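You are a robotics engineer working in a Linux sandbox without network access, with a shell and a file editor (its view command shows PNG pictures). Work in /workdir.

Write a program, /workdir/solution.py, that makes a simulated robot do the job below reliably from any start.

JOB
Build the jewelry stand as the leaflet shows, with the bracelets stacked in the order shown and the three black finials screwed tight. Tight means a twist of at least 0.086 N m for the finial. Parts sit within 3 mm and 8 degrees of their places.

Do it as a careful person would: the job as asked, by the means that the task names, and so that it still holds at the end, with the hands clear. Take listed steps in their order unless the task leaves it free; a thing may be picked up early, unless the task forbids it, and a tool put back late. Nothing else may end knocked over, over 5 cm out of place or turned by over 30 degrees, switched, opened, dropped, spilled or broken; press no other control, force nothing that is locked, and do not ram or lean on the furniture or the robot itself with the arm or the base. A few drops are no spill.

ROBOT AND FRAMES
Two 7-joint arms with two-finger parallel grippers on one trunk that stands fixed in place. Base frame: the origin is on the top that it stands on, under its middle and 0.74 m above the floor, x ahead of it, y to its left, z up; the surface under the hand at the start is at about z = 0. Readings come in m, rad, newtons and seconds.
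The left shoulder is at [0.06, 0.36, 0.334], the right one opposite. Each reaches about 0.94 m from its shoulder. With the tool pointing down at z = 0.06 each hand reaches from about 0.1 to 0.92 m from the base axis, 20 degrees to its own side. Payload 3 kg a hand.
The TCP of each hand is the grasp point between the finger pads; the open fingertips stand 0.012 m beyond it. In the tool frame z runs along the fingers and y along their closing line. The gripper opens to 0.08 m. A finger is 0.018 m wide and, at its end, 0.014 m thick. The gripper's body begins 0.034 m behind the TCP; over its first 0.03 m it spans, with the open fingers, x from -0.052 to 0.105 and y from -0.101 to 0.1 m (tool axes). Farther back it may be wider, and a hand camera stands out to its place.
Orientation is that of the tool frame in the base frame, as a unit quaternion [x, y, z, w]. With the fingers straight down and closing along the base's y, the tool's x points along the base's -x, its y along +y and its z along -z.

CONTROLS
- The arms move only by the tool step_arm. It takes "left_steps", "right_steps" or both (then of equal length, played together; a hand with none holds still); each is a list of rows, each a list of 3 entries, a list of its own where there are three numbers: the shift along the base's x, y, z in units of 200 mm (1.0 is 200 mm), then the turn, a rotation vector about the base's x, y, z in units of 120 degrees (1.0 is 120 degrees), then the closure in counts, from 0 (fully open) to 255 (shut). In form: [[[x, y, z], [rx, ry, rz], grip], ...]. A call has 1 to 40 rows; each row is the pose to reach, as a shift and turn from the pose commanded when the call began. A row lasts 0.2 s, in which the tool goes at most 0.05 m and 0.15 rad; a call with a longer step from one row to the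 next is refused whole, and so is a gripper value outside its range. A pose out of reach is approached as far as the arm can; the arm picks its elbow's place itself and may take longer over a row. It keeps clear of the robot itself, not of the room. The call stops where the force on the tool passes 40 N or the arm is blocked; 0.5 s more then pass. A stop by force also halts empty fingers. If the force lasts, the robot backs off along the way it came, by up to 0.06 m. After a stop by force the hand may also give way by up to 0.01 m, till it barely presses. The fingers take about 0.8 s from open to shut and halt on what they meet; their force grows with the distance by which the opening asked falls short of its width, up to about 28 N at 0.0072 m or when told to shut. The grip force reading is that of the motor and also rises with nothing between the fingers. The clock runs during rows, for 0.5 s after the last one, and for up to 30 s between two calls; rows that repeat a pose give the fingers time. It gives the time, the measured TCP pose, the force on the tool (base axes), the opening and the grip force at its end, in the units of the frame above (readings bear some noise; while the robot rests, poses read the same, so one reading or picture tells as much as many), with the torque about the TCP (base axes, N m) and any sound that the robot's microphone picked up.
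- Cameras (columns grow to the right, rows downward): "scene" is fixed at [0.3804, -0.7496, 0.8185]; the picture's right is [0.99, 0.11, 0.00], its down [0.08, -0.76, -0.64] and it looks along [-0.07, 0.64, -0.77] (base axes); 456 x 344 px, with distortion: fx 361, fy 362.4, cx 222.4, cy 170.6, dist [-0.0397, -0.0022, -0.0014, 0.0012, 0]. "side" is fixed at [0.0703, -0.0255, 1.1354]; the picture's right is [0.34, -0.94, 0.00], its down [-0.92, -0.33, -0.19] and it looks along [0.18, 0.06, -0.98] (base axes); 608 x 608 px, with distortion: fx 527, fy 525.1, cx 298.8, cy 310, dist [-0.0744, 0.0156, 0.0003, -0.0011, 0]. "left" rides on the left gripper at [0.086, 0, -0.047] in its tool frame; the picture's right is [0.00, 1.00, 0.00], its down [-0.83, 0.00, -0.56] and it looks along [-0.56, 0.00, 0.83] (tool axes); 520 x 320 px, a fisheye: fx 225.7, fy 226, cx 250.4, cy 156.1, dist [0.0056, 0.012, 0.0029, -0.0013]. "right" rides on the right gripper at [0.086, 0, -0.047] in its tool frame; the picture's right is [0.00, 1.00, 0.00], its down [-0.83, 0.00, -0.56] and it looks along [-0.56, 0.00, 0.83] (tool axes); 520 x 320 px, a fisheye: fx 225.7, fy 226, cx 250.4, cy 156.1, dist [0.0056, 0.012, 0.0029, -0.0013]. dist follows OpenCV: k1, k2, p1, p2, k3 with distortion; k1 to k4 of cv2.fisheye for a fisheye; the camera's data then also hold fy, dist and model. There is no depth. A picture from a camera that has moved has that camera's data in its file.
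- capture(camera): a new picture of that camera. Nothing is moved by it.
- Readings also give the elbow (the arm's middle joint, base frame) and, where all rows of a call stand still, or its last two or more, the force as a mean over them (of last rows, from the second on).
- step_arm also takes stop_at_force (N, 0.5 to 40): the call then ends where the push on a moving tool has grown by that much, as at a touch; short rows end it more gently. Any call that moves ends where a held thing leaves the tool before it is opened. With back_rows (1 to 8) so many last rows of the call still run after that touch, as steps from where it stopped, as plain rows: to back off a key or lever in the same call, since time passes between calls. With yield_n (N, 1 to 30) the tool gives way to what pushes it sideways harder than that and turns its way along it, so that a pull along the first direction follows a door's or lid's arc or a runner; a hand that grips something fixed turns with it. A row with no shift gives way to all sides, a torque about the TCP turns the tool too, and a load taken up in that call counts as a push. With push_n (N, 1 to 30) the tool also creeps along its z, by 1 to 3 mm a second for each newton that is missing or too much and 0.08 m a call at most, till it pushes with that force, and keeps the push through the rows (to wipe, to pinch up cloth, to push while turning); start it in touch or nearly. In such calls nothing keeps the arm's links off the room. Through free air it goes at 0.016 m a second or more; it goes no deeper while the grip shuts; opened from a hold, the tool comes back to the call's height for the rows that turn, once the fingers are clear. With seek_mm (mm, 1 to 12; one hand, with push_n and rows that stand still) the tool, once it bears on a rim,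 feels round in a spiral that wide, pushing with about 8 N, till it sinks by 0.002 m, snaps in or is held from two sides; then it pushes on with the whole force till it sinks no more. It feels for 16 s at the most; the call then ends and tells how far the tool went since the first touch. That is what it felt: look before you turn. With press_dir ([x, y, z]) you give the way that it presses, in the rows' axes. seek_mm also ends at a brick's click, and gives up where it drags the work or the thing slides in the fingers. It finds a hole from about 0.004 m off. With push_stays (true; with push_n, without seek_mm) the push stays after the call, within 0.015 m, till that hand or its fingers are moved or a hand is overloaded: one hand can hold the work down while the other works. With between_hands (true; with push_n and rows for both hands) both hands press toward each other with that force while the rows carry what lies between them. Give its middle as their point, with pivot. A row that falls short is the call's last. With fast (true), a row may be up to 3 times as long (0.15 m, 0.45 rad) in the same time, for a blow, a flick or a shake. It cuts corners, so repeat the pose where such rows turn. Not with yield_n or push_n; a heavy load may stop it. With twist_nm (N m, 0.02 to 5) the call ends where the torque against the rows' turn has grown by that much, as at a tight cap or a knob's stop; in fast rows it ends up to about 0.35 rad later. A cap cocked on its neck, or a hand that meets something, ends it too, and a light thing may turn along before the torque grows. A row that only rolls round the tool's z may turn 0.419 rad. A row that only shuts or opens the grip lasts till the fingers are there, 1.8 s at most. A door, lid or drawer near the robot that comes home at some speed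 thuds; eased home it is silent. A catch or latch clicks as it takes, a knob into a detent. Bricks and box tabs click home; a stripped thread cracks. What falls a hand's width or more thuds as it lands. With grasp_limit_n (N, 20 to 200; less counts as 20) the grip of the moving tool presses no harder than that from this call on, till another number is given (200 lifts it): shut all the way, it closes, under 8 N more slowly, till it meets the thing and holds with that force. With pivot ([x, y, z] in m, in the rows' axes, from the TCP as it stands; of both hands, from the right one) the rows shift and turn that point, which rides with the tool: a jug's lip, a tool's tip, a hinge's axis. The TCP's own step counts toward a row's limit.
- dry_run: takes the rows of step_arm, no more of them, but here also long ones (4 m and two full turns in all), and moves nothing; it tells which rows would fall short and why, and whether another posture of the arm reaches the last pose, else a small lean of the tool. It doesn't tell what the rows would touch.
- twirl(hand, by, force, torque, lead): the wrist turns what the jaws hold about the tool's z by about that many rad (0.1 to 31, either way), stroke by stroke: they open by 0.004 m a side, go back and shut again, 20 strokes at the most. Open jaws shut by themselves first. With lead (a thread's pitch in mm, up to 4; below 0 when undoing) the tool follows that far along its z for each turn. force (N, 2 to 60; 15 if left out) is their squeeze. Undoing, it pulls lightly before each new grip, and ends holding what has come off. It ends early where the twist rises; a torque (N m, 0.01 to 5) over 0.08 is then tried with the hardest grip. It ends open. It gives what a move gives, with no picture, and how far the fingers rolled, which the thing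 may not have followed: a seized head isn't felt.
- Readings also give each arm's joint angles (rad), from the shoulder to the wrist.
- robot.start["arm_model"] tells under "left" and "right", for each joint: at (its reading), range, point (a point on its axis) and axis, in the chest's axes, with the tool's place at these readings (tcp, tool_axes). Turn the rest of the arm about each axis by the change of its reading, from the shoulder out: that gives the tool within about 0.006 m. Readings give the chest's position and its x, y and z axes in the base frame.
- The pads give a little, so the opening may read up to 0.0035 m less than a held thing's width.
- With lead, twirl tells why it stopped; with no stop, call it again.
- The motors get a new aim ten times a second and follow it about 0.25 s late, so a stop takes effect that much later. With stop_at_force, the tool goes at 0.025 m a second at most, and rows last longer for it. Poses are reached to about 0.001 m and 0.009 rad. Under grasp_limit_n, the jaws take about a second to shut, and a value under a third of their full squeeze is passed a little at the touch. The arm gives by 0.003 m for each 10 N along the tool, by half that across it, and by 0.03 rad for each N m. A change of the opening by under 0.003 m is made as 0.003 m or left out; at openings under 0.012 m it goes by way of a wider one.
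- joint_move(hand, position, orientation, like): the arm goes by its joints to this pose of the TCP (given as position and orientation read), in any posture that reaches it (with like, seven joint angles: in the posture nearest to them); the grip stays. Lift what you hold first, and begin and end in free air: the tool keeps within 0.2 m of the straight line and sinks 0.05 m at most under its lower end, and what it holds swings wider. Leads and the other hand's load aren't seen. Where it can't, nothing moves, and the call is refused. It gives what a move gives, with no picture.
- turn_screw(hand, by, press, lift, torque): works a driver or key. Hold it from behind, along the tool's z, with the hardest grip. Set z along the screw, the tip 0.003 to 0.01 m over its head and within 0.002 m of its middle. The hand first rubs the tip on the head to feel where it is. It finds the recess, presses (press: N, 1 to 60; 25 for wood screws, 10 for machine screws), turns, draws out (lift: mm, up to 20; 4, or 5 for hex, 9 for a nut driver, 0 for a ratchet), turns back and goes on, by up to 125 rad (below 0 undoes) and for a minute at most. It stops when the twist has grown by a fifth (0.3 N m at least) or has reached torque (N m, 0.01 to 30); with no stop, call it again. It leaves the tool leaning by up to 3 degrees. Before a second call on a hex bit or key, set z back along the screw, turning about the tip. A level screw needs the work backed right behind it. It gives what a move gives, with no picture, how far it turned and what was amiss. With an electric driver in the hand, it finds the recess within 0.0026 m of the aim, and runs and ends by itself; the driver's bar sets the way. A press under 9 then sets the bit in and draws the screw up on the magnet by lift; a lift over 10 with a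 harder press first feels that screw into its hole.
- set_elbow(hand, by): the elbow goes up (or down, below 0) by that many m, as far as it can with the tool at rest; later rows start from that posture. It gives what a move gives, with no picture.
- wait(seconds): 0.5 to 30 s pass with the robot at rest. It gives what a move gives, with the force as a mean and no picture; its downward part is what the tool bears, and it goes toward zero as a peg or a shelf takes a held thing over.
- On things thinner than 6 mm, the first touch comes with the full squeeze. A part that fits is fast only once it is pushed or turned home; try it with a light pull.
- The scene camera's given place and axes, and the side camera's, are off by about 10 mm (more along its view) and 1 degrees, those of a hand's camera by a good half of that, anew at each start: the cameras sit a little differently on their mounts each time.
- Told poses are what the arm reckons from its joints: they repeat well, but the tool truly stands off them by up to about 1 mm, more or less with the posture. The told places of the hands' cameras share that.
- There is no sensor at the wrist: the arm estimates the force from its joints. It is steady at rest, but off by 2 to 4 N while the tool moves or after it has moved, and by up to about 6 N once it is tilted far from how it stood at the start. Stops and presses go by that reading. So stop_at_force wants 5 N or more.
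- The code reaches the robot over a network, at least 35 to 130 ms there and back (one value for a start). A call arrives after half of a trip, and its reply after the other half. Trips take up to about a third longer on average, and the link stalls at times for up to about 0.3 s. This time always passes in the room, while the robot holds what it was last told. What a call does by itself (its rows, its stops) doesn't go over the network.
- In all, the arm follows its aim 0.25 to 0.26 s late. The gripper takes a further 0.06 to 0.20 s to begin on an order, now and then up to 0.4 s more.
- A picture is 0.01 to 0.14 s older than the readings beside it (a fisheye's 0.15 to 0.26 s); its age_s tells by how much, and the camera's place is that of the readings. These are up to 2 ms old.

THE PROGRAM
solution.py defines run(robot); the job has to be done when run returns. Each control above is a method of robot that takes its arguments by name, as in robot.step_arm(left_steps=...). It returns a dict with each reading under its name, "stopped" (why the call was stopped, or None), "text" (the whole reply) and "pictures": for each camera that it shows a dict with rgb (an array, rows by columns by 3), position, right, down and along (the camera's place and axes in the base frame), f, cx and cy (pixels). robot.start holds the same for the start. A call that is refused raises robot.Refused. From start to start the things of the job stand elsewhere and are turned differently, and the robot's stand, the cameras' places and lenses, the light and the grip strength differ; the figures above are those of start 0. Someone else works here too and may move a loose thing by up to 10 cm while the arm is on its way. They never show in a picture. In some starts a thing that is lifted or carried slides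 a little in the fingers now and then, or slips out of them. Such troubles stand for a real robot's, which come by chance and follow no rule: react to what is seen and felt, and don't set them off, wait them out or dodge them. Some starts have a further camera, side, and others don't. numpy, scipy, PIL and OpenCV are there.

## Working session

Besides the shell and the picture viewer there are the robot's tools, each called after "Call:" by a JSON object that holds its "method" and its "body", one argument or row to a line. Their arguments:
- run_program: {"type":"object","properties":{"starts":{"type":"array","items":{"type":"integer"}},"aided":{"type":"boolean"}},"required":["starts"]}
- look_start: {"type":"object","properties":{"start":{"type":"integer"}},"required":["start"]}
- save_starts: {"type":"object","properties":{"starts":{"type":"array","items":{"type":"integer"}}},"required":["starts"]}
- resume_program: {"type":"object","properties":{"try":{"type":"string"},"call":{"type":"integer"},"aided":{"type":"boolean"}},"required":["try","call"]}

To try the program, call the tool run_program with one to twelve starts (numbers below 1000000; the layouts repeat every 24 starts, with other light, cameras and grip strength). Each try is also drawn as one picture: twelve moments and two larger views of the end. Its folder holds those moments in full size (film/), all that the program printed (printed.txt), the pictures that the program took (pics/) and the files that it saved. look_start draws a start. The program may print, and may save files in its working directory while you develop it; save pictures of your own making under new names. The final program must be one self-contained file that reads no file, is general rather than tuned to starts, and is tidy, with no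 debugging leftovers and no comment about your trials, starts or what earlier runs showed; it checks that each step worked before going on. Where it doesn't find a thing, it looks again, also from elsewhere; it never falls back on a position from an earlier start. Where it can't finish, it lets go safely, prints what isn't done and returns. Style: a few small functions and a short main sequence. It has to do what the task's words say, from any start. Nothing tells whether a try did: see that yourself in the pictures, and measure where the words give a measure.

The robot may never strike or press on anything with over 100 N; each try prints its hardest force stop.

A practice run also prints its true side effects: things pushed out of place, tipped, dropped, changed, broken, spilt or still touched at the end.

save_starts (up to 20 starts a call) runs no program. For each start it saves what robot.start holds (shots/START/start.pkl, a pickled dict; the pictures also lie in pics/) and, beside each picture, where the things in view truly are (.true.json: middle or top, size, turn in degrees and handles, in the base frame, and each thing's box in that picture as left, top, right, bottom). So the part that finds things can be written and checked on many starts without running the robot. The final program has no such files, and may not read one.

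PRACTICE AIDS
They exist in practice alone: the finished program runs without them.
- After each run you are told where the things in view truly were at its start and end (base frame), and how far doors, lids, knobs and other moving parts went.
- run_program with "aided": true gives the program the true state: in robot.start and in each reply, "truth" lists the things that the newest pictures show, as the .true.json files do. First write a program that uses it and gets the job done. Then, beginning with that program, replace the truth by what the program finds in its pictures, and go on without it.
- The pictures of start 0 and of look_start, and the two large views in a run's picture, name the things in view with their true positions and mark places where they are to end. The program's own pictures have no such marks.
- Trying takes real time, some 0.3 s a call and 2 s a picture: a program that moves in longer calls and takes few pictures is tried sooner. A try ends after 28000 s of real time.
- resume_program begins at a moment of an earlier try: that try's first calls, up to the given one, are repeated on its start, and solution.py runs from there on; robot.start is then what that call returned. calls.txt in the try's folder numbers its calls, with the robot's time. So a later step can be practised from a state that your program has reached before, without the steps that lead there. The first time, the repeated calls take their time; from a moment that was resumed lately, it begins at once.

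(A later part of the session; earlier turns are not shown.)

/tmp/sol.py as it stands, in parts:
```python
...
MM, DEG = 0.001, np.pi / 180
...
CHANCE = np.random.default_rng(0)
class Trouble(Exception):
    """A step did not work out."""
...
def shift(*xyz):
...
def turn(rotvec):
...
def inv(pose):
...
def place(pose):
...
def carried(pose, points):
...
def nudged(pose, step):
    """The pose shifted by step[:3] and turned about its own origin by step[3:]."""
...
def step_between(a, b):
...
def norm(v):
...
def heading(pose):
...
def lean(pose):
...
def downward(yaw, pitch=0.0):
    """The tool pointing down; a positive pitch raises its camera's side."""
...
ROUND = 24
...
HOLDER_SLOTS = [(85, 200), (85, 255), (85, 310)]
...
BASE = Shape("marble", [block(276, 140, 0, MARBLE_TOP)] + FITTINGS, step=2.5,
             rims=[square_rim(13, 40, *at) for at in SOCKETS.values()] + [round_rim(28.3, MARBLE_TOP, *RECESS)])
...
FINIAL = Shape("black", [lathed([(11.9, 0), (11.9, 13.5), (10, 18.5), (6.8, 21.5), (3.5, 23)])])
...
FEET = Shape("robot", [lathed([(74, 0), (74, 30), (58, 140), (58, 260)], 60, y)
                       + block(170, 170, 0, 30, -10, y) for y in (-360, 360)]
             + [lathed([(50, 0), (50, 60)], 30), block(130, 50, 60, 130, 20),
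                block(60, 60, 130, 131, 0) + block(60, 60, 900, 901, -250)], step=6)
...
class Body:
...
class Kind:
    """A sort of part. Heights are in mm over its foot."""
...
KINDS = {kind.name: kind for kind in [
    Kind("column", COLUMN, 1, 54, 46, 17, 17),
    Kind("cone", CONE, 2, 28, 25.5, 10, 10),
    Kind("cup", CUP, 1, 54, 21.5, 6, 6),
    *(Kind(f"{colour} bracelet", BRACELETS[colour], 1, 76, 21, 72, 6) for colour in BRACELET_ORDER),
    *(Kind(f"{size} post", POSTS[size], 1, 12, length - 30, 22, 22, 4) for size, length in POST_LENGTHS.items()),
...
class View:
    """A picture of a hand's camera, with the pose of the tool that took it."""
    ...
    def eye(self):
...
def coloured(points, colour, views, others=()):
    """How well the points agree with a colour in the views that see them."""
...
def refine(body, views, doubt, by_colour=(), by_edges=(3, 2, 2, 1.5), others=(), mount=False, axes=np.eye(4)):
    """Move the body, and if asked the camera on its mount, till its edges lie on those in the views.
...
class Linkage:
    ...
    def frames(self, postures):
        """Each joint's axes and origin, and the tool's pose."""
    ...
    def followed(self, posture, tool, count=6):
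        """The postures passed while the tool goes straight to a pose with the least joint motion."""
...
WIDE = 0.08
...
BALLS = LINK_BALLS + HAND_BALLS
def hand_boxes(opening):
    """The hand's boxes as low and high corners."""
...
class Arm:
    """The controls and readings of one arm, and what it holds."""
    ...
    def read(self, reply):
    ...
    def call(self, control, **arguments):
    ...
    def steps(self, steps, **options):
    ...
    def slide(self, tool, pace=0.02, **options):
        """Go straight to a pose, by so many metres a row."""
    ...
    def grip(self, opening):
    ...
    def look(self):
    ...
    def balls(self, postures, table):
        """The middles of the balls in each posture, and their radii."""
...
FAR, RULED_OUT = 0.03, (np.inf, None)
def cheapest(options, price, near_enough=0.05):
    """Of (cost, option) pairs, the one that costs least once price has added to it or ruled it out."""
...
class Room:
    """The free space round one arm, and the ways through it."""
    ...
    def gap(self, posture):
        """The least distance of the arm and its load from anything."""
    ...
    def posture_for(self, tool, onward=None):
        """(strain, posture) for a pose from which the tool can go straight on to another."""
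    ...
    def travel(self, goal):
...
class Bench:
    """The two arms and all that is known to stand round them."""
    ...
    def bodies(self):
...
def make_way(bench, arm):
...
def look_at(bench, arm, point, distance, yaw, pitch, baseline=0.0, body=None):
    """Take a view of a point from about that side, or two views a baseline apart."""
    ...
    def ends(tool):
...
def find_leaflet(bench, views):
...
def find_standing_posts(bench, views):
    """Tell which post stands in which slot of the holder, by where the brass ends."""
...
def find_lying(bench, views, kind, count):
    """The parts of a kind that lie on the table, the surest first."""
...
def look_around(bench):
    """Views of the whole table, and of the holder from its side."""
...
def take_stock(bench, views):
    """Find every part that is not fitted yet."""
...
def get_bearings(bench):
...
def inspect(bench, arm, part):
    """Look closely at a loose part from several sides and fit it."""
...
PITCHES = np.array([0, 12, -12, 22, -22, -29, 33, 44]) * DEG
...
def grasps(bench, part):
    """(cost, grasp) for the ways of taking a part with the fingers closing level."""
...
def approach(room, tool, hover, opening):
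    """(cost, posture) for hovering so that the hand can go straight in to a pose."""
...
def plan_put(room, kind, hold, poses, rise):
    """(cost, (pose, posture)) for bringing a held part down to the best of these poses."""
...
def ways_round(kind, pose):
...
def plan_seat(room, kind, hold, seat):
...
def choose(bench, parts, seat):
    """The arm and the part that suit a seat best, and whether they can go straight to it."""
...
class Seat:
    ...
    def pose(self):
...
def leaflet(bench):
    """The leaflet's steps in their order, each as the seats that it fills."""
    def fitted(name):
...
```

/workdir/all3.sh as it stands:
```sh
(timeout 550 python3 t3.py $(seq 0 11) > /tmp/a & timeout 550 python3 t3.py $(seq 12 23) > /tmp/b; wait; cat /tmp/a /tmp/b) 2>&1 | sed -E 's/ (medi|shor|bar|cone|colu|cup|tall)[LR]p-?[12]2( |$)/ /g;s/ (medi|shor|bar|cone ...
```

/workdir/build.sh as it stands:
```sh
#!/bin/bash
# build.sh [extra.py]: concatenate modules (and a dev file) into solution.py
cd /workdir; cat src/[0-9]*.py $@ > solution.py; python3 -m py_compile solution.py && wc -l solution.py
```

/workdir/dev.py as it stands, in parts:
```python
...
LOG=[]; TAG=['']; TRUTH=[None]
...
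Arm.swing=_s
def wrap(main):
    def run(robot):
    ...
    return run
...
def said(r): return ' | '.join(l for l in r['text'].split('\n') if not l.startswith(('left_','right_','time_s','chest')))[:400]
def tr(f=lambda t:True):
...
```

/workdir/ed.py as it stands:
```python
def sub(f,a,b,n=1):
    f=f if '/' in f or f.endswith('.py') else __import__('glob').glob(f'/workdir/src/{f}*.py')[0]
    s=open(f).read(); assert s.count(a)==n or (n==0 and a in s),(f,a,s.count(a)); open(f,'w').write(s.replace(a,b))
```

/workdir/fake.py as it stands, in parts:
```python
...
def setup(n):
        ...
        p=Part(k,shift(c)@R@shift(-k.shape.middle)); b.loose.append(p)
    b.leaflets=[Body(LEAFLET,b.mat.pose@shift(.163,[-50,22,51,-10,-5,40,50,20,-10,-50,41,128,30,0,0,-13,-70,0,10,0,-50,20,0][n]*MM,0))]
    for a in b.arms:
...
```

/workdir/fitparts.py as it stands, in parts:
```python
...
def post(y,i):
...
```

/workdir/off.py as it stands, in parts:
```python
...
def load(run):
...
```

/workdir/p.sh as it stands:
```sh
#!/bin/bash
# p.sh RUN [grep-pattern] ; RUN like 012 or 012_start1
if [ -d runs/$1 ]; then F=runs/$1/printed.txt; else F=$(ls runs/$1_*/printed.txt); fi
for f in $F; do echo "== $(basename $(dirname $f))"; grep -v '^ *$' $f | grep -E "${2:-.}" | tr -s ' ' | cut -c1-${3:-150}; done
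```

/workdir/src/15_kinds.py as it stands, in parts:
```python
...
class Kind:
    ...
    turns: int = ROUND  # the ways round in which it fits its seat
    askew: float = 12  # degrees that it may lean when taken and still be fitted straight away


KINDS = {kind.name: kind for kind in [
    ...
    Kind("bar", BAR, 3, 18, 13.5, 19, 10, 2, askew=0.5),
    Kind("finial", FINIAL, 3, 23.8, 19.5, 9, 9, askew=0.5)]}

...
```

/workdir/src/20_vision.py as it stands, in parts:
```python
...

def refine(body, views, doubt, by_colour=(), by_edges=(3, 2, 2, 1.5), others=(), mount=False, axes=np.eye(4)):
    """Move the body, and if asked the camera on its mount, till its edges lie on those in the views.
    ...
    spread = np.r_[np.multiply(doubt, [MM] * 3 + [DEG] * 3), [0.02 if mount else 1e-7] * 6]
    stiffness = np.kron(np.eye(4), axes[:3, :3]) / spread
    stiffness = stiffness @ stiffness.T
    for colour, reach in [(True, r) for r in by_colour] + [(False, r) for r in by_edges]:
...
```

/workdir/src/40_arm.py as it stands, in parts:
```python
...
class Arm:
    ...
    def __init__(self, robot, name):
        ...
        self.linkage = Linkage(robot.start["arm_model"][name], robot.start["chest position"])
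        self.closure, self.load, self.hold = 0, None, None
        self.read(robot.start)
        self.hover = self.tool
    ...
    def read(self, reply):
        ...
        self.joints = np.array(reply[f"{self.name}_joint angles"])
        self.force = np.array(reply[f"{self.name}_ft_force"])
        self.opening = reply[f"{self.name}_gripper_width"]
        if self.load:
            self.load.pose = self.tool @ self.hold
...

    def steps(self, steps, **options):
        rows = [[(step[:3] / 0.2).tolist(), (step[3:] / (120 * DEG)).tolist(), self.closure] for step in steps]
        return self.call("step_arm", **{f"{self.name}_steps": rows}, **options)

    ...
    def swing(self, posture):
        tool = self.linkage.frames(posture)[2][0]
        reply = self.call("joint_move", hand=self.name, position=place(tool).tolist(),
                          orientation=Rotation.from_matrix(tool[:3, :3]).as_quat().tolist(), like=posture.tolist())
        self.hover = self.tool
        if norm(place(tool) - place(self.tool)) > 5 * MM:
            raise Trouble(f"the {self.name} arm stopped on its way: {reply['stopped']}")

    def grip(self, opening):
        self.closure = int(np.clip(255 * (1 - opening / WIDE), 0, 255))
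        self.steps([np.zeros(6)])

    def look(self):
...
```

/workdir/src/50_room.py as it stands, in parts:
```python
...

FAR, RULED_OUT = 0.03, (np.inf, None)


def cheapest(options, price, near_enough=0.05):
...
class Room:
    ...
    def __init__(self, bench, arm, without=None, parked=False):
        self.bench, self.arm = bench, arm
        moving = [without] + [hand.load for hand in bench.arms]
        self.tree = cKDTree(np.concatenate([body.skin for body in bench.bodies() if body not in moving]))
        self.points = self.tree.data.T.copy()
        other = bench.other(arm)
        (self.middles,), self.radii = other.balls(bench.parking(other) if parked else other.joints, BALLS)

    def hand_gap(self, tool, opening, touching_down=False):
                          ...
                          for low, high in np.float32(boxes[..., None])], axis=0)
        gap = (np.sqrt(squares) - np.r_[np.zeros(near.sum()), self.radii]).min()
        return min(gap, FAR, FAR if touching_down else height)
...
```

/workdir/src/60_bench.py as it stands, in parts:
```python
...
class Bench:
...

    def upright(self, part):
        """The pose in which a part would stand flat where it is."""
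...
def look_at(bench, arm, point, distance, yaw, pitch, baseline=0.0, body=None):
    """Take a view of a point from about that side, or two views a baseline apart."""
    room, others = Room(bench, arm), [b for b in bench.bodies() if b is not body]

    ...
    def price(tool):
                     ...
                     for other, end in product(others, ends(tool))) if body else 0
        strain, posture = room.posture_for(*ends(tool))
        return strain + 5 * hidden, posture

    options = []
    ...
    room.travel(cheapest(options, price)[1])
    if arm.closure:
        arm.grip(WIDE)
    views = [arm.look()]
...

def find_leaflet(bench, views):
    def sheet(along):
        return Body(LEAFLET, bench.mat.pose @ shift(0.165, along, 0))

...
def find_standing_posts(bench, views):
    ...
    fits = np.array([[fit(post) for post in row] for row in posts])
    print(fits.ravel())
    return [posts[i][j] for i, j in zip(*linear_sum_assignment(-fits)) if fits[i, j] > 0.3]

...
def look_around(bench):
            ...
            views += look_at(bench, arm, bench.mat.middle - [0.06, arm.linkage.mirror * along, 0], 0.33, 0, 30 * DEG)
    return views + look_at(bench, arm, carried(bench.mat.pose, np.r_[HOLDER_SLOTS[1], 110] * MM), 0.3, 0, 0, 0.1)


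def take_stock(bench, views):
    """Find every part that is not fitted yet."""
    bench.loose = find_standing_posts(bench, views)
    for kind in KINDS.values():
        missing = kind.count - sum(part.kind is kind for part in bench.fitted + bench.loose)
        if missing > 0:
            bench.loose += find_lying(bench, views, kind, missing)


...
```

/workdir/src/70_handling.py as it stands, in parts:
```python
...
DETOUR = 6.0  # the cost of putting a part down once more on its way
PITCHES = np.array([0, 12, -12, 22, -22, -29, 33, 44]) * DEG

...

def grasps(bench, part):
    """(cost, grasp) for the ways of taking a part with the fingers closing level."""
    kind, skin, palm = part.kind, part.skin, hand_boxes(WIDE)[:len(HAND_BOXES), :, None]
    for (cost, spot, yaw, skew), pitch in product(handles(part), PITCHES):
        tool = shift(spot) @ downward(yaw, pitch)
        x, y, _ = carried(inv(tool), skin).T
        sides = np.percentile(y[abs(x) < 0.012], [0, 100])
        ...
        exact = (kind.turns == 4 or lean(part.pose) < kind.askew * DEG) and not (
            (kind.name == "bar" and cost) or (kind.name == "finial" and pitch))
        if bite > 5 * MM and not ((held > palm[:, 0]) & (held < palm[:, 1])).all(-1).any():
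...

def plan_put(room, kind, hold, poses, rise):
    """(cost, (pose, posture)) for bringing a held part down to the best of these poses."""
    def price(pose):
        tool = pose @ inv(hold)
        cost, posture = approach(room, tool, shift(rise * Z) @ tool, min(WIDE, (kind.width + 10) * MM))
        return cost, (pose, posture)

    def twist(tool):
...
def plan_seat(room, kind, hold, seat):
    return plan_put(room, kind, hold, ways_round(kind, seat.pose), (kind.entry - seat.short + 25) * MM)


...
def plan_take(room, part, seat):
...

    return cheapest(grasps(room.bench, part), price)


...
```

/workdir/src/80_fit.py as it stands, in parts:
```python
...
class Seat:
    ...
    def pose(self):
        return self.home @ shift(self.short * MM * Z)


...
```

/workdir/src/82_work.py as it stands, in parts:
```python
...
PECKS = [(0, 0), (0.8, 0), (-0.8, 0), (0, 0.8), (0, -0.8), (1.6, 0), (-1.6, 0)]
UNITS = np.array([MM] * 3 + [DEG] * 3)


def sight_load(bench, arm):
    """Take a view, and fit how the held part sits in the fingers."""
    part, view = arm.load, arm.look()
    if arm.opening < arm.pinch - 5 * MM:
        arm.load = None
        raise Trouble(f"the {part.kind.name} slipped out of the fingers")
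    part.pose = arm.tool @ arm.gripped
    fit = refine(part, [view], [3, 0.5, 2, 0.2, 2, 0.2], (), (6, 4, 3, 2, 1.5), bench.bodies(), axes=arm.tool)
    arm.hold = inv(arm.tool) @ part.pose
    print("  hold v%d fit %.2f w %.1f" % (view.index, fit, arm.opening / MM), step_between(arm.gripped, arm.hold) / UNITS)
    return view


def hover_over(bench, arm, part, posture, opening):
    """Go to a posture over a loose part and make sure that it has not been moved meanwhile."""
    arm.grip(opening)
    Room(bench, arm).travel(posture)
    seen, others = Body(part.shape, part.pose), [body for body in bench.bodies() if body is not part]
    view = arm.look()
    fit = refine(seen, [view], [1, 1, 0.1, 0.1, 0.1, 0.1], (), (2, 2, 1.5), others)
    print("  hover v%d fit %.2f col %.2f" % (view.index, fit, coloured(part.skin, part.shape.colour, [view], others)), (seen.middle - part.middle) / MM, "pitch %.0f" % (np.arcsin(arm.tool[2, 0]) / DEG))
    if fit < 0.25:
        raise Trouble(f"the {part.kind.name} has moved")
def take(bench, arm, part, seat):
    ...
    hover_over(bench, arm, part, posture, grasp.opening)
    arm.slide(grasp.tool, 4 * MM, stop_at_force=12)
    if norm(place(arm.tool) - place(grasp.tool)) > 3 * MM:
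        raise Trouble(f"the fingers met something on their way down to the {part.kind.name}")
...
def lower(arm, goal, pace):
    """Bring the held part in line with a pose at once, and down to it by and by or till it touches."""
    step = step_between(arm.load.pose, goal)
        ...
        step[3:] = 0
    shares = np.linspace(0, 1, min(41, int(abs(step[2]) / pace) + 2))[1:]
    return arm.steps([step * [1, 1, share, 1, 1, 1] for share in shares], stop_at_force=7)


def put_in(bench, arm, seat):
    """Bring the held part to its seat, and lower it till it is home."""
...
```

```bash
cd /workdir
./p.sh 013_start1 'peck|post|bar ' | head -22;  ./p.sh 013_start11 'peck|hold|seat' | head -40
```

```text
== 013_start1
tall post left [439.1 205.84 109.99]
 peck 0 0 left 0.0 [ 0.7 -1.6 0. ] stopped in row 26 (l [-0.06 -0.47 0.01 -0.02 0.63 0.11]
medium post left [438.84 260.84 89.99]
 peck 0 0 left -3.0 [ 2.5 -1.5 3.5] None [ 0.34 -0.61 -3. 0.75 -0.04 0.06]
short post right [439.36 150.85 69.98]
 peck 0 0 left -1.3 [-1.2 -0.4 0.8] stopped in row 25 (r [ 0.45 -0.5 -1.29 -0.3 -0.24 -0.18]
bar left [464.91 355.12 14.79]
bar left [451.18 450.94 9. ]
 peck 0 0 left 0.1 [ 0.5 -1.2 0.2] stopped in row 16 (l [ 0.21 -0.44 0.1 0.42 -0.22 -0.49]
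bar right [196.85 6.26 11.47]
bar right [ 456.86 -324.89 13.97]
 peck 0 0 left 9.8 [ 0.2 0.5 -0.3] stopped in row 8 (ri [-0.17 0.88 9.78 0.06 -0.05 0.39]
 peck 0.8 0 left 0.2 [1. 0.3 0.1] stopped in row 15 (r [ 0.42 0.08 0.18 0.06 -0.05 0.39]
bar left [184.93 341.37 9.23]
bar left [188.59 342.74 8.55]
bar left [188.65 342. 9.16]
bar left [188.44 342.17 7.44]
bar left [188.48 342.4 9.57]
bar left [189.08 342.29 9.07]
bar left [188.55 342.23 9.3 ]
bar left [188.79 341.84 10.17]
== 013_start11
 hold v21 fit 0.74 w 12.0 [-2.46 -0.26 2.46 0.42 1.66 -0.03]
 hold v22 fit 0.85 w 12.0 [-1.01 -0.67 -0.48 0.31 0.26 -0.02]
 seat fit 0.77 [ 0.05 -1.5 0.53 -0. -0. -0.05]
 hold v23 fit 0.84 w 12.0 [-0.82 -0.63 -0.28 0.29 0.64 -0.03]
 seat fit 0.76 [ 0.08 -1.35 0.19 -0. 0. -0.09]
 hold v24 fit 0.79 w 12.0 [ 1.16 -0.7 0.24 0.31 1.45 -0.03]
 seat fit 0.76 [ 0.1 -1.58 0.25 -0. 0. -0.11]
 peck 0 0 left 20.5 [-1.2 0.5 -0.2] stopped in row 8 (le [-0.07 0.34 20.52 0.16 0.19 0.23]
 peck 0.8 0 left 20.4 [-1.2 0. -1.5] stopped in row 9 (le [-0.06 -0.16 20.42 0.16 0.19 0.23]
 peck -0.8 0 left 20.6 [-0.2 0.5 0. ] stopped in row 9 (le [ 0.37 -0.32 20.63 0.08 0.27 0.23]
 peck 0 0.8 left 20.8 [-0.3 0.1 0.8] stopped in row 9 (le [ 0.68 -0.93 20.83 0.08 0.27 0.23]
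 peck 0 -0.8 left 20.7 [ 0. -0.1 0.1] stopped in row 9 (le [ 0.23 -0.16 20.72 0.16 0.19 0.23]
 peck 1.6 0 left 20.2 [-1.1 1.4 0. ] stopped in row 8 (le [ 0.4 -0.41 20.22 0.24 0.11 0.23]
 peck -1.6 0 left 20.6 [-0.8 0.5 0.3] stopped in row 9 (le [ 0.16 -0.82 20.63 0.08 0.27 0.23]
 hold v32 fit 0.80 w 12.0 [-0.27 -1.04 -0.93 0.39 0.07 -0.03]
 if advance(bench, seats[0]):
 TAG[0]=seats[0].kind.name; fill(bench,seats)
 recover(bench, seats[0])
```

```bash
cd /workdir && cat > e4.py <<'E'
@wrap
def run(robot):
    bench=Bench(robot); arm=bench.arms[0]; out=[]
    arm.slide(shift(.42,.36,.33)@downward(0),.04)
    for i in range(140):
        az=CHANCE.uniform(-1,.5); yaw=az+CHANCE.uniform(-2.6,2.6); pitch=CHANCE.choice(PITCHES); d=np.array([np.cos(az),np.sin(az),0])
        if np.cos(yaw-az)*pitch<0 and i%4: pitch=-pitch
        P=[shift(np.array([.06,.36,z])+r*d)@downward(yaw,pitch) for r,z in [(.36,.25)]+[(r,.025) for r in np.linspace(.33,.10,39)]]
        rows=[[(s[:3]/.2).tolist(),(s[3:]/(120*DEG)).tolist(),100] for s in (step_between(arm.tool,p) for p in P)]
        r=robot.dry_run(left_steps=rows); out.append((arm.joints,P,r['text'],yaw-az,pitch))
    pickle.dump(out,open('dry.pkl','wb'))
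E
./build.sh dev.py e4.py
```

```text
1460 solution.py
```

Call:
{"method": "run_program", "body": {
  "starts": [1],
  "aided": true
}}

```text
start 1: the program ran to its end; ended at 17 s after 141 calls; force stops 0; side effects: none; picture: runs/018_start1/film.png
truly, at the start (base frame, m): marble base middle [0.346, -0.05, 0.026], turned -90.0 degrees; bracelet column middle [0.46, -0.202, 0.042], turned 9.0 degrees; resin bracelet middle [0.211, -0.428, 0.012], turned -135.0 degrees; resin bracelet middle [0.237, -0.282, 0.014], turned -153.0 degrees; resin bracelet middle [0.357, -0.411, 0.014], turned -35.0 degrees; ring cone middle [0.479, 0.069, 0.035], turned -19.0 degrees; ring cone middle [0.374, -0.254, 0.035], turned 10.0 degrees; earring cup middle [0.464, -0.125, 0.015], turned -90.0 degrees; tall brass post middle [0.441, 0.205, 0.111], turned -90.0 degrees; necklace bar middle [0.466, 0.353, 0.015], turned -100.0 degrees; medium brass post middle [0.441, 0.26, 0.091], turned -90.0 degrees; necklace bar middle [0.187, 0.342, 0.009], turned 81.0 degrees; short brass post middle [0.441, 0.15, 0.071], turned -90.0 degrees; necklace bar middle [0.198, 0.007, 0.012], turned -108.0 degrees; finial middle [0.257, 0.198, 0.018], turned 93.0 degrees; finial middle [0.332, 0.395, 0.012], turned 177.0 degrees
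truly, at the end (base frame, m): marble base middle [0.346, -0.05, 0.026], turned -90.0 degrees; bracelet column middle [0.46, -0.202, 0.042], turned 9.0 degrees; resin bracelet middle [0.211, -0.428, 0.012], turned -135.0 degrees; resin bracelet middle [0.237, -0.282, 0.014], turned -153.0 degrees; resin bracelet middle [0.357, -0.411, 0.014], turned -35.0 degrees; ring cone middle [0.479, 0.069, 0.035], turned -19.0 degrees; ring cone middle [0.374, -0.254, 0.035], turned 10.0 degrees; earring cup middle [0.464, -0.125, 0.015], turned -90.0 degrees; tall brass post middle [0.441, 0.205, 0.111], turned -90.0 degrees; necklace bar middle [0.466, 0.353, 0.015], turned -100.0 degrees; medium brass post middle [0.441, 0.26, 0.091], turned -90.0 degrees; necklace bar middle [0.187, 0.342, 0.009], turned 81.0 degrees; short brass post middle [0.441, 0.15, 0.071], turned -90.0 degrees; necklace bar middle [0.198, 0.007, 0.012], turned -108.0 degrees; finial middle [0.257, 0.198, 0.018], turned 93.0 degrees; finial middle [0.332, 0.395, 0.012], turned 177.0 degrees
```

```bash
cd /workdir && ./p.sh 018; python3 -c "
import pickle
o=pickle.load(open('runs/018_start1/dry.pkl','rb'))
for e in o[:3]: print(e[2][:700]); print()"
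```

```text
== 018_start1
real 62 s cpu 1 s views 0
left hand would fall short: row 23, 24, 25, 26, 27, 28, 29, 30, 31, 32, 33, 34, 35, 36, 37, 38, 39, 40 (row 23: the arm would meet the robot's body; short by 0.004 m and 0.0 rad; no clear posture reaches the last pose from here)

left hand would fall short: row 24, 25, 26, 27, 28, 29, 30, 31, 32, 33, 34, 35, 36, 37, 38, 39, 40 (row 24: the arm would meet the robot's body; short by 0.008 m and 0.0 rad; no clear posture reaches the last pose from here)

left hand would fall short: row 35, 36, 37, 38, 39, 40 (row 35: the arm would meet the robot's body; short by 0.005 m and 0.0 rad; no clear posture reaches the last pose from here)
```

```bash
cd /workdir && cat > t6.py <<'E'
from fake import *
import re
r,b=setup(1); arm=b.arms[0]; L=arm.linkage
feet=Body(FEET,np.eye(4)).skin; ft=cKDTree(feet); rows=[]
for q,P,text,yaw,pitch in pickle.load(open('runs/018_start1/dry.pkl','rb')):
    m=re.search(r'\(row (\d+): ([^;]*); short by ([\d.]+)',text)
    if not m: continue
    k=int(m[1])-1
    if 'body' not in m[2] or k<2: continue
    for p in P[:k]: q=L.followed(q,p,12 if p is P[0] or p is P[1] else 1)[-1]
    T=P[k-1]; pts=carried(inv(T),feet); g=np.array([norm(pts-np.clip(pts,lo,hi)).min() for lo,hi in hand_boxes(.0486)])
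    mm,rad=arm.balls(q,BALLS); mm=mm[0]; lf=(ft.query(mm)[0]-rad)[4:13]
    s=(norm(mm[7:,None]-mm[None,:4])-rad[:4]-rad[7:,None]).min(1)
    j=g.argmin(); lo,hi=hand_boxes(.0486)[j]; w=feet[norm(pts-np.clip(pts,lo,hi)).argmin()]
    rows.append((yaw/DEG,pitch/DEG,norm(place(T)[:2]-[.06,.36])*1000,g.min()*1000,j,w[2]*1000,lf.min()*1000,lf.argmin()+4,s.min()*1000,s.argmin()+7,q[3]*100))
rows=np.array(rows); print(len(rows))
for x in rows[np.argsort(rows[:,3])][::2].round().astype(int): print(*x)
E
python3 t6.py
```

```text
108
-148 22 191 0 7 140 -10 10 -48 8 314
143 0 167 2 7 145 -42 9 -49 8 329
138 0 173 6 7 145 -30 9 -37 8 328
-141 44 233 10 7 88 28 11 13 10 301
63 44 154 13 0 64 58 9 19 9 294
-121 -33 161 14 1 76 26 10 -10 10 302
-51 29 154 15 1 76 17 10 -14 8 311
-105 -22 191 16 1 76 6 10 -11 10 303
113 -12 191 16 1 76 22 10 32 10 303
-53 -22 209 17 1 110 -33 10 -16 8 321
-60 0 191 17 1 64 -18 9 -32 8 324
-112 -12 191 18 1 76 8 10 4 10 302
69 44 173 18 1 76 60 9 44 9 294
-49 44 142 18 1 78 37 11 45 7 299
-72 44 179 18 1 76 54 10 32 8 297
-40 0 173 19 1 68 -50 9 -60 8 325
108 -44 179 19 1 76 59 10 54 7 294
0 22 173 20 5 122 35 9 -12 8 308
10 12 191 20 5 110 14 9 0 9 307
130 -29 154 21 1 76 18 10 22 8 309
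-21 -12 215 21 5 88 53 11 59 11 286
105 12 203 21 1 53 34 9 11 8 300
-52 -29 221 21 1 99 -28 9 -29 8 319
-32 22 167 21 5 122 25 10 -25 8 314
-25 22 173 21 5 122 45 9 -26 8 312
111 -12 197 21 1 76 26 10 24 10 301
25 22 173 22 5 122 28 9 -8 9 306
-81 29 197 22 1 76 14 10 -32 8 309
27 33 154 22 5 134 52 9 4 8 300
67 12 197 22 1 76 25 9 40 7 302
-76 0 203 22 1 64 -17 9 -33 8 312
-133 -33 142 23 1 76 24 10 -17 10 305
-33 44 136 23 4 134 81 8 21 8 299
32 44 136 23 4 134 72 9 25 8 293
96 -44 197 24 1 76 54 10 54 7 294
-12 44 136 24 4 134 88 9 24 8 295
96 -44 197 24 1 76 55 10 55 7 293
-97 -44 197 24 1 76 46 10 12 8 297
-42 44 136 25 4 134 73 10 9 8 301
-75 -22 209 26 1 53 20 10 38 8 292
-23 22 179 26 5 122 53 10 -12 8 311
-1 22 179 26 5 122 44 9 -6 8 307
-100 -22 203 26 1 76 16 10 -27 8 313
76 -22 209 26 1 64 38 10 44 7 299
99 -22 203 26 1 76 30 10 29 10 301
8 12 197 26 5 110 18 9 5 9 307
45 44 136 26 9 20 61 9 22 8 295
-4 29 167 26 5 134 70 9 14 8 305
-90 -12 203 27 1 64 11 10 6 8 300
-90 -29 203 27 1 64 3 10 -7 10 305
93 -33 203 28 1 76 37 10 44 10 299
23 44 142 28 4 134 84 9 37 8 292
-15 44 142 29 4 134 94 8 52 8 295
-31 44 142 29 4 134 81 10 48 8 297
```

```bash
cd /workdir && python3 - <<'E'
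from ed import sub
sub('20',"mount=False, axes=np.eye(4)):","mount=False, axes=None):")
sub('20',"""    stiffness = np.kron(np.eye(4), axes[:3, :3]) / spread
""","""    axes = shift(place(first)) if axes is None else axes
    stiffness = np.kron(np.eye(4), axes[:3, :3]) / spread
    stiffness[3:6] += np.cross(np.eye(3), place(axes) - place(first)) @ stiffness[:3]
""")
# arm
sub('40',"""        self.closure, self.load, self.hold = 0, None, None
""","""        self.closure, self.load = 0, None
        self.gripped = self.hold = self.pinch = None  # the load's pose in the hand at first and now, and its width
""")
sub('40',"""    def steps(self, steps, **options):
        rows = [[(step[:3] / 0.2).tolist(), (step[3:] / (120 * DEG)).tolist(), self.closure] for step in steps]
""","""    def steps(self, steps, openings=None, **options):
        rows = []
        for i, step in enumerate(steps):
            if openings:
                self.closure = int(np.clip(255 * (1 - openings[i] / WIDE), 0, 255))
            rows.append([(step[:3] / 0.2).tolist(), (step[3:] / (120 * DEG)).tolist(), self.closure])
""")
sub('40',"""        self.closure = int(np.clip(255 * (1 - opening / WIDE), 0, 255))
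        self.steps([np.zeros(6)])
""","""        self.steps([np.zeros(6)], [opening])
""")
sub('40',"""        self.force = np.array(reply[f"{self.name}_ft_force"])
""","""        self.force = np.array(reply[f"{self.name}_ft_force"])
        self.twist = reply[f"{self.name}_wrist_torque"][2]
""")
sub('40',"""        tool = self.linkage.frames(posture)[2][0]
        reply = self.call("joint_move", hand=self.name, position=place(tool).tolist(),
                          orientation=Rotation.from_matrix(tool[:3, :3]).as_quat().tolist(), like=posture.tolist())
        self.hover = self.tool
        if norm(place(tool) - place(self.tool)) > 5 * MM:
            raise Trouble(f"the {self.name} arm stopped on its way: {reply['stopped']}")
""","""        \"\"\"Turn the joints evenly to a posture or, where that is refused, lead the tool the same way.\"\"\"
        way = self.linkage.frames(np.linspace(self.joints, posture, int(5 * abs(posture - self.joints).max()) + 2))[2]
        try:
            self.call("joint_move", hand=self.name, position=place(way[-1]).tolist(), like=posture.tolist(),
                      orientation=Rotation.from_matrix(way[-1, :3, :3]).as_quat().tolist())
        except Trouble as trouble:
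            print("  !!", trouble, self.name, self.joints, posture)
            for tool in way[1:]:
                if self.slide(tool)["stopped"] or norm(place(tool) - place(self.tool)) > 0.01:
                    break
        self.hover = self.tool
        if norm(place(way[-1]) - place(self.tool)) > 5 * MM:
            raise Trouble(f"the {self.name} arm stopped on its way")
""")
# room
sub('50',"""FAR, RULED_OUT = 0.03, (np.inf, None)
""","""FAR, RULED_OUT = 0.03, (np.inf, None)
GUARD = 0.021  # the robot keeps its hands this far from its own body
""")
sub('50',"""        self.points = self.tree.data.T.copy()
""","""        self.points = self.tree.data.T.copy()
        self.guards = GUARD * (np.arange(self.tree.n) < len(FEET.skin))
""")
sub('50',"np.r_[np.zeros(near.sum()), self.radii]","np.r_[self.guards[near], self.radii]")
# kinds
sub('15',"""    askew: float = 12  # degrees that it may lean when taken and still be fitted straight away
""","""    askew: float = 12  # degrees that it may lean when taken and still be fitted straight away
    thread: float = 0  # how far it is screwed down
""")
sub('15','Kind("finial", FINIAL, 3, 23.8, 19.5, 9, 9, askew=0.5)','Kind("finial", FINIAL, 3, 23.8, 19.5, 9, 9, askew=0.5, thread=4.8)')
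# bench
sub('60',"""        strain, posture = room.posture_for(*ends(tool))
        return strain + 5 * hidden, posture
""","""        strain, posture = room.posture_for(*ends(tool))
        return (strain + 5 * hidden, posture) if posture is not None and room.gap(posture) > 0.01 else RULED_OUT
""")
sub('60',"    if arm.closure:\n","    if arm.closure and not arm.load:\n")
sub('60',"""    return views + look_at(bench, arm, carried(bench.mat.pose, np.r_[HOLDER_SLOTS[1], 110] * MM), 0.3, 0, 0, 0.1)
""","""    for yaw in (-0.3, 0.3):
        views += look_at(bench, arm, carried(bench.mat.pose, np.r_[HOLDER_SLOTS[1], 110] * MM), 0.3, yaw, 0)
    return views
""")
sub('60',"""    \"\"\"Find every part that is not fitted yet.\"\"\"
    bench.loose = find_standing_posts(bench, views)
    for kind in KINDS.values():
        missing = kind.count - sum(part.kind is kind for part in bench.fitted + bench.loose)
        if missing > 0:
            bench.loose += find_lying(bench, views, kind, missing)
""","""    \"\"\"Forget the loose parts that are gone from their spots, and find all that are missing.\"\"\"
    def missing(kind):
        return kind.count - sum(part.kind is kind for part in bench.fitted + bench.loose)

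    print("  stock", *("%s %.2f" % (p.kind.name[:4], coloured(p.skin, p.shape.colour, views, bench.besides(p))) for p in bench.loose))
    bench.loose = [part for part in bench.loose if any(arm.load is part for arm in bench.arms)
                   or coloured(part.skin, part.shape.colour, views, bench.besides(part)) > 0.25]
    bench.loose += [post for post in find_standing_posts(bench, views) if missing(post.kind)]
    for kind in filter(missing, KINDS.values()):
        bench.loose += find_lying(bench, views, kind, missing(kind))
""")
sub('60',"""    def upright(self, part):""","""    def besides(self, *bodies):
        return [body for body in self.bodies() if body not in bodies]

    def upright(self, part):""")
sub('60',"[b for b in bench.bodies() if b is not body]","bench.besides(body)")
sub('60',"[body for body in bench.bodies() if body is not part]","bench.besides(part)")
sub('60',"    print(fits.ravel())\n","")
sub('50',"""        moving = [without] + [hand.load for hand in bench.arms]
        self.tree = cKDTree(np.concatenate([body.skin for body in bench.bodies() if body not in moving]))
""","""        standing = bench.besides(without, *(hand.load for hand in bench.arms))
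        self.tree = cKDTree(np.concatenate([body.skin for body in standing]))
""")
sub('82',"[body for body in bench.bodies() if body is not part]","bench.besides(part)")
E
sed -n '/^def sight_load/,/^def hover_over/p' src/82_work.py | head -3
```

```text
def sight_load(bench, arm):
    """Take a view, and fit how the held part sits in the fingers."""
    part, view = arm.load, arm.look()
```

```bash
cd /workdir && python3 - <<'E'
from ed import sub
import re
sub('60',"""    find_leaflet(bench, views)
    take_stock""","""    find_leaflet(bench, views)
    bench.loose = []
    take_stock""")
sub('70','''def grasps(bench, part):
    """(cost, grasp) for the ways of taking a part with the fingers closing level."""''','''def grasps(bench, part, varied):
    """(cost, grasp) for the ways of taking a part with the fingers closing level, or variations of them."""''')
sub('70',"""        tool = shift(spot) @ downward(yaw, pitch)
""","""        aside, up, turned, tipped = varied * CHANCE.uniform([-0.006, 0, -0.15, -0.1], [0.006, 0.01, 0.15, 0.1])
        skew, pitch = skew + turned * (kind.turns != ROUND), pitch + tipped
        tool = shift(spot + up * (kind.turns != 2) * Z) @ downward(yaw + turned, pitch) @ shift(aside * X)
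""")
sub('70','''            (kind.name == "bar" and cost) or''','''            (kind.name == "bar" and cost + varied) or''')
sub('70',"""    return cheapest(grasps(room.bench, part), price)
""","""    for attempt in range(6):
        best = cheapest(grasps(room.bench, part, attempt > 0), price)
        if best[1]:
            break
    return best
""")
sub('80',"""        return self.home @ shift(self.short * MM * Z)
""","""        return self.home @ shift((self.short + self.kind.thread) * MM * Z)
""")
sub('70',"""def plan_put(room, kind, hold, poses, rise):
    \"\"\"(cost, (pose, posture)) for bringing a held part down to the best of these poses.\"\"\"
    def price(pose):
        tool = pose @ inv(hold)
        cost, posture = approach(room, tool, shift(rise * Z) @ tool, min(WIDE, (kind.width + 10) * MM))
        return cost, (pose, posture)
""","""def plan_put(room, kind, hold, poses, rise, stroke=0.0):
    \"\"\"(cost, (pose, posture)) for bringing a held part down to the best of these poses, to turn it there.\"\"\"
    def price(pose):
        tool, opening = pose @ inv(hold), min(WIDE, (kind.width + 10) * MM)
        cost, posture = approach(room, tool, shift(rise * Z) @ tool, opening)
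        for angle in np.linspace(-0.6, 0.6, 6 * bool(stroke)) * stroke:
            swept = nudged(tool, np.r_[-DEEPER * Z, angle * Z])
            cost += 0.3 * approach(room, swept, shift(rise * Z) @ swept, opening)[0] if cost < np.inf else 0
        return cost, (pose, posture)
""")
sub('70',"""    return plan_put(room, kind, hold, ways_round(kind, seat.pose), (kind.entry - seat.short + 25) * MM)
""","""    rise, poses = (kind.entry - seat.short + 25) * MM, ways_round(kind, seat.pose)
    if kind.thread:
        along_bar = seat.pose @ turn(-heading(inv(hold)) * Z)
        return plan_put(room, kind, hold, [along_bar @ turn(k * np.pi * Z) for k in range(2)], rise, STROKE)
    return plan_put(room, kind, hold, poses, rise)
""")
sub('70',"PITCHES = np","STROKE, DEEPER = 1.5, 3 * MM  # the turn of one stroke of screwing, and how much lower the hand is for it\nPITCHES = np")
s=open('src/82_work.py').read()
a=s.index('PECKS ='); b=s.index('def hover_over')
s=s[:a]+'''UNITS = np.array([MM] * 3 + [DEG] * 3)


def fit_hold(arm, views):
    """Fit how the held part sits in the fingers, also where it has slid in them."""
    part, fits = arm.load, []
    if arm.opening < arm.pinch - 5 * MM:
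        arm.load = None
        raise Trouble(f"the {part.kind.name} slipped out of the fingers")
    index = views[0].index
    views = [View(arm, view.picture, np.eye(4), view.opening) for view in views]
    for swung in (None, 0, 10, -10, 25, -25):
        body = Body(part.shape, turn((swung or 0) * DEG * Y) @ arm.gripped)
        if swung is not None:
            refine(body, views, [5, 0.3, 8, 0.3, 8, 0.3], (14, 9, 5), (4, 3), axes=np.eye(4))
        gripped = body.pose
        fit = refine(body, views, [1.5, 0.5, 1.5, 0.4, 1.5, 0.3], (), (5, 3, 2, 1.5), axes=np.eye(4))
        fits.append((fit - 0.08 * (swung is not None), gripped, body.pose))
    old = arm.gripped
    fit, arm.gripped, arm.hold = max(fits, key=lambda f: f[0])
    part.pose = arm.tool @ arm.hold
    print("  hold v%d fit %.2f alt %.2f w %.1f" % (index, fits[0][0], max(f[0] for f in fits[1:]), arm.opening / MM), step_between(old, arm.hold) / UNITS, "SLID" * (old is not arm.gripped))


'''+s[b:]
s=s.replace("sight_load(bench, arm)\n    return direct","fit_hold(arm, [arm.look()])\n    return direct").replace("    sight_load(bench, arm)\n    r = arm.slide","    fit_hold(arm, [arm.look()])\n    r = arm.slide")
s=s.replace('''    arm.slide(grasp.tool, 4 * MM, stop_at_force=12)
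    if norm(place(arm.tool) - place(grasp.tool)) > 3 * MM:''','''    touched = arm.slide(grasp.tool, 4 * MM, stop_at_force=12)["stopped"]
    if norm(place(arm.tool) - place(grasp.tool)) > (3 if touched or direct else 7) * MM:''')
a=s.index('def put_in')
s=s[:a]+'''def seen_carrier(bench, seat, views):
    """The pose of a seat's carrier as these views have it, which cancels the errors of arm and camera."""
    carrier = Body(seat.carrier.shape, seat.carrier.pose)
    doubt = [2, 2, 1, 0.01, 0.01, 0.2] if carrier.shape is BASE else [2, 2, 1, 0.7, 0.7, 2]
    fit = refine(carrier, views, doubt, (), (6, 4, 3, 2, 1.5), bench.besides(seat.carrier))
    print("  carrier fit %.2f" % fit, step_between(seat.home, carrier.pose @ inv(seat.carrier.pose) @ seat.home) / UNITS)
    if fit < 0.2:
        raise Trouble(f"the seat of the {seat.kind.name} is not where it was")
    return carrier.pose


def take_aim(bench, arm, seat):
    """Hover over a seat and view it from both sides of the held part. Gives the pose that the part must reach."""
    room, views = Room(bench, arm), []
    plan = plan_seat(room, seat.kind, arm.hold, seat)[1]
    if plan is None:
        return None
    room.travel(plan[1])
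    for side in (1, -1):
        for aside, down in ((20, 12), (20, 0), (10, 0), (0, 0)):
            tool = shift(-down * MM * Z) @ arm.hover @ shift(side * aside * MM * Y)
            if room.gap(arm.linkage.followed(arm.joints, tool, 2)[-1]) > 6 * MM:
                break
        arm.slide(tool, 0.01)
        views.append(arm.look())
    fit_hold(arm, views)
    return seen_carrier(bench, seat, views) @ inv(seat.carrier.pose) @ plan[0]


def peck(arm, seat, goal):
    """Lower the held part to a pose. Tells whether it went in; if not, it is lifted off again."""
    kind = seat.kind
    depth = kind.snug - kind.thread

    def left():
        return (arm.load.pose - goal)[2, 3] / MM

    lower(arm, shift((depth + 4) * MM * Z) @ goal, 3 * MM)
    r = lower(arm, shift(-4 * MM * (not seat.short) * Z) @ goal, 1.2 * MM)
    print("  peck left %.1f" % left(), arm.force, bool(r["stopped"]), step_between(goal, arm.load.pose) / UNITS)
    arm.look()
    if left() < depth / 2:
        return True
    arm.slide(shift(8 * MM * Z) @ arm.tool, 3 * MM)
    return False


def put_in(bench, arm, seat):
    """Bring the held part into its seat, feeling round for it if need be. Tells whether that could be done."""
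    for ring in (1, 2, 1.5):
        goal = take_aim(bench, arm, seat)
        if goal is None:
            return False
        lower(arm, shift((seat.kind.entry + 10 - seat.short) * MM * Z) @ goal, 3 * MM)
        round_about = [turn(angle * Z)[:3, 0] for angle in np.arange(0, 6, 1.26 / ring)]
        for aside in [0 * X] + round_about:
            if peck(arm, seat, shift(ring * MM * aside) @ goal):
                arm.hover = shift((arm.hover - arm.tool)[2, 3] * Z) @ arm.tool
                return True
        arm.slide(arm.hover, 5 * MM)
    raise Trouble(f"the {seat.kind.name} does not go in")


def screw_tight(arm):
    """Turn the finial in short strokes, which keep the fingers off the next bar, till it bears the twist."""
    finial, arm.load, wide = arm.load, None, arm.opening + 7 * MM
    middle = shift(place(finial.pose) + (finial.kind.grip * MM - DEEPER) * Z) @ downward(heading(arm.tool) + np.pi)
    shares = [0, 0.25, 0.5, 0.75, 1, 1]
    strokes = [np.r_[0, 0, 0, share * STROKE * Z] for share in shares + [1 - share for share in shares]] * 3
    arm.grip(wide)
    arm.slide(nudged(middle, np.r_[0, 0, 0, -STROKE / 2 * Z]))
    for _ in range(13):
        r = arm.steps(strokes, ([wide] * 6 + [0] * 6) * 3)
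        held = arm.twist
        w = arm.opening
        arm.grip(wide)
        twist = held - arm.twist
        print("  screw t%.0f %.2f w%.1f" % (r["time_s"], twist, w / MM), arm.force, said(r)[66:])
        if twist > 1.2 * TIGHT:
            break
    arm.slide(middle)
    return twist > 1.2 * TIGHT


def seated(bench, seat, part, views):
    """Whether the views show the part in its place."""
    others = bench.besides(part)
    home = seen_carrier(bench, seat, views) @ inv(seat.carrier.pose) @ seat.home
    seen = Body(part.shape, home)
    fit = refine(seen, views, [3, 3, 0.7, 1, 1, 5], (), (6, 4, 3, 2, 1.5), others)
    print("  seated v%d fit %.2f" % (views[0].index, fit), step_between(home, seen.pose) / UNITS, tr(lambda t: norm(t["centre"] - seen.middle) < 0.009))
    return True


def advance(bench, seat):
    """Bring a part to a seat, or into a better position for that. Tells whether the seat is filled."""
    kind, direct = seat.kind, True
    arm = next((arm for arm in bench.arms if arm.load), None)
    if arm is None:
        choice = choose(bench, [part for part in bench.loose if part.kind is kind], seat)
        if choice is None:
            raise Trouble(f"no {kind.name} is in sight and within reach")
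        arm, part, _ = choice
        print(kind.name, arm.name, part.middle / MM)
        make_way(bench, arm)
        inspect(bench, arm, part)
        if kind.name == "bar" and lean(part.pose) > 1.2 and tip_over(bench, arm, part):
            return False
        direct = take(bench, arm, part, seat)
    part = arm.load
    make_way(bench, arm)
    if not (direct and put_in(bench, arm, seat)):
        set_down(bench, arm, seat)
        return False
    if kind.thread and not screw_tight(arm):
        raise Trouble("the finial does not come tight")
    let_go(arm)
    part.pose = seat.home
    if not seated(bench, seat, part, [arm.look()]):
        raise Trouble(f"the {kind.name} does not sit in its place")
    bench.loose.remove(part)
    bench.fitted.append(part)
    return True


def recover(bench):
    """Get the hands clear, and find the loose parts anew."""
    for arm in bench.arms:
        if arm.load:
            arm.slide(arm.hover, 4 * MM)
        else:
            let_go(arm)
    take_stock(bench, look_around(bench))


def fill(bench, seats):
    """Fill the seats of one step; one that gives trouble waits till the others have had their turn."""
    bench.whim, troubled = 0, False
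    for _ in range(8 + 3 * len(seats)):
        try:
            if troubled:
                recover(bench)
            troubled = False
            if advance(bench, seats[0]):
                seats.pop(0)
        except Trouble as trouble:
            print(f"Trying again: {trouble}.")
            bench.whim, troubled = bench.whim + 0.7, True
            if not any(arm.load for arm in bench.arms):
                seats.append(seats.pop(0))
        if not seats:
            return
    raise Trouble(f"the {seats[0].kind.name} could not be fitted")


'''
s=s.replace('UNITS = np','TIGHT = 0.086  # N m\nUNITS = np')
open('src/82_work.py','w').write(s)
sub('82',"""    shares = np.linspace(0, 1, min(41, int(abs(step[2]) / pace) + 2))[1:]
    return arm.steps([step * [1, 1, share, 1, 1, 1] for share in shares], stop_at_force=7)""","""    lined_up = int(max(norm(step[:2]) / 0.005, norm(step[3:]) / 0.04)) + 1
    down = min(40 - lined_up, int(abs(step[2]) / pace) + 1)
    steps = [step * [1, 1, 0, 1, 1, 1] * k / lined_up for k in range(1, lined_up)]
    return arm.steps(steps + [step * [1, 1, (k + 1) / down, 1, 1, 1] for k in range(down)], stop_at_force=7)""")
sub('82','in line with a pose at once, and down to it by and by or till it touches','in line with a pose, and then down to it or till it touches')
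sub('dev.py',"def wrap(main):","""_call=Arm.call
def _c(self,control,**k):
    r=_call(self,control,**k); t=said(r)
    if any(w in t for w in('thud','crack','sound','heard','out of reach','left the','40 N','blocked','slip')): print('  ##',self.name,control,'t%.0f v%d'%(r['time_s'],len(LOG)),t)
    return r
Arm.call=_c
def wrap(main):""")
E
cat > e3.py <<'E'
@wrap
def run(robot):
    bench=Bench(robot); TAG[0]='cal'; get_bearings(bench)
    for seats in leaflet(bench):
        TAG[0]=seats[0].kind.name; fill(bench,seats)
    for a in bench.arms: make_way(bench,a)
    print('DONE')
E
./build.sh dev.py e3.py; sed -i 's/,20,0\]\[n\]/,20,0,0][n]/' fake.py; bash all3.sh
```

```text
1578 solution.py
Traceback (most recent call last):
  File "/workdir/t3.py", line 4, in <module>
    r,b=setup(n); t=time.time(); out=[]
        ~~~~~^^^
  File "/workdir/fake.py", line 40, in setup
    a.slide(shift(-0.02, 0, 0.38 - a.tool[2, 3]) @ a.tool, 0.04); a.slide(shift(0.37, a.tool[1, 3], 0.36) @ downward(0, 34 * DEG), 0.04)
    ~~~~~~~^^^^^^^^^^^^^^^^^^^^^^^^^^^^^^^^^^^^^^^^^^^^^^^^^^^^^
  File "<string>", line 586, in slide
  File "<string>", line 580, in steps
  File "<string>", line 571, in call
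  File "<string>", line 561, in read
KeyError: 'left_wrist_torque'
Traceback (most recent call last):
  File "/workdir/t3.py", line 4, in <module>
    r,b=setup(n); t=time.time(); out=[]
        ~~~~~^^^
  File "/workdir/fake.py", line 40, in setup
    a.slide(shift(-0.02, 0, 0.38 - a.tool[2, 3]) @ a.tool, 0.04); a.slide(shift(0.37, a.tool[1, 3], 0.36) @ downward(0, 34 * DEG), 0.04)
    ~~~~~~~^^^^^^^^^^^^^^^^^^^^^^^^^^^^^^^^^^^^^^^^^^^^^^^^^^^^^
  File "<string>", line 586, in slide
  File "<string>", line 580, in steps
  File "<string>", line 571, in call
  File "<string>", line 561, in read
KeyError: 'left_wrist_torque'
```

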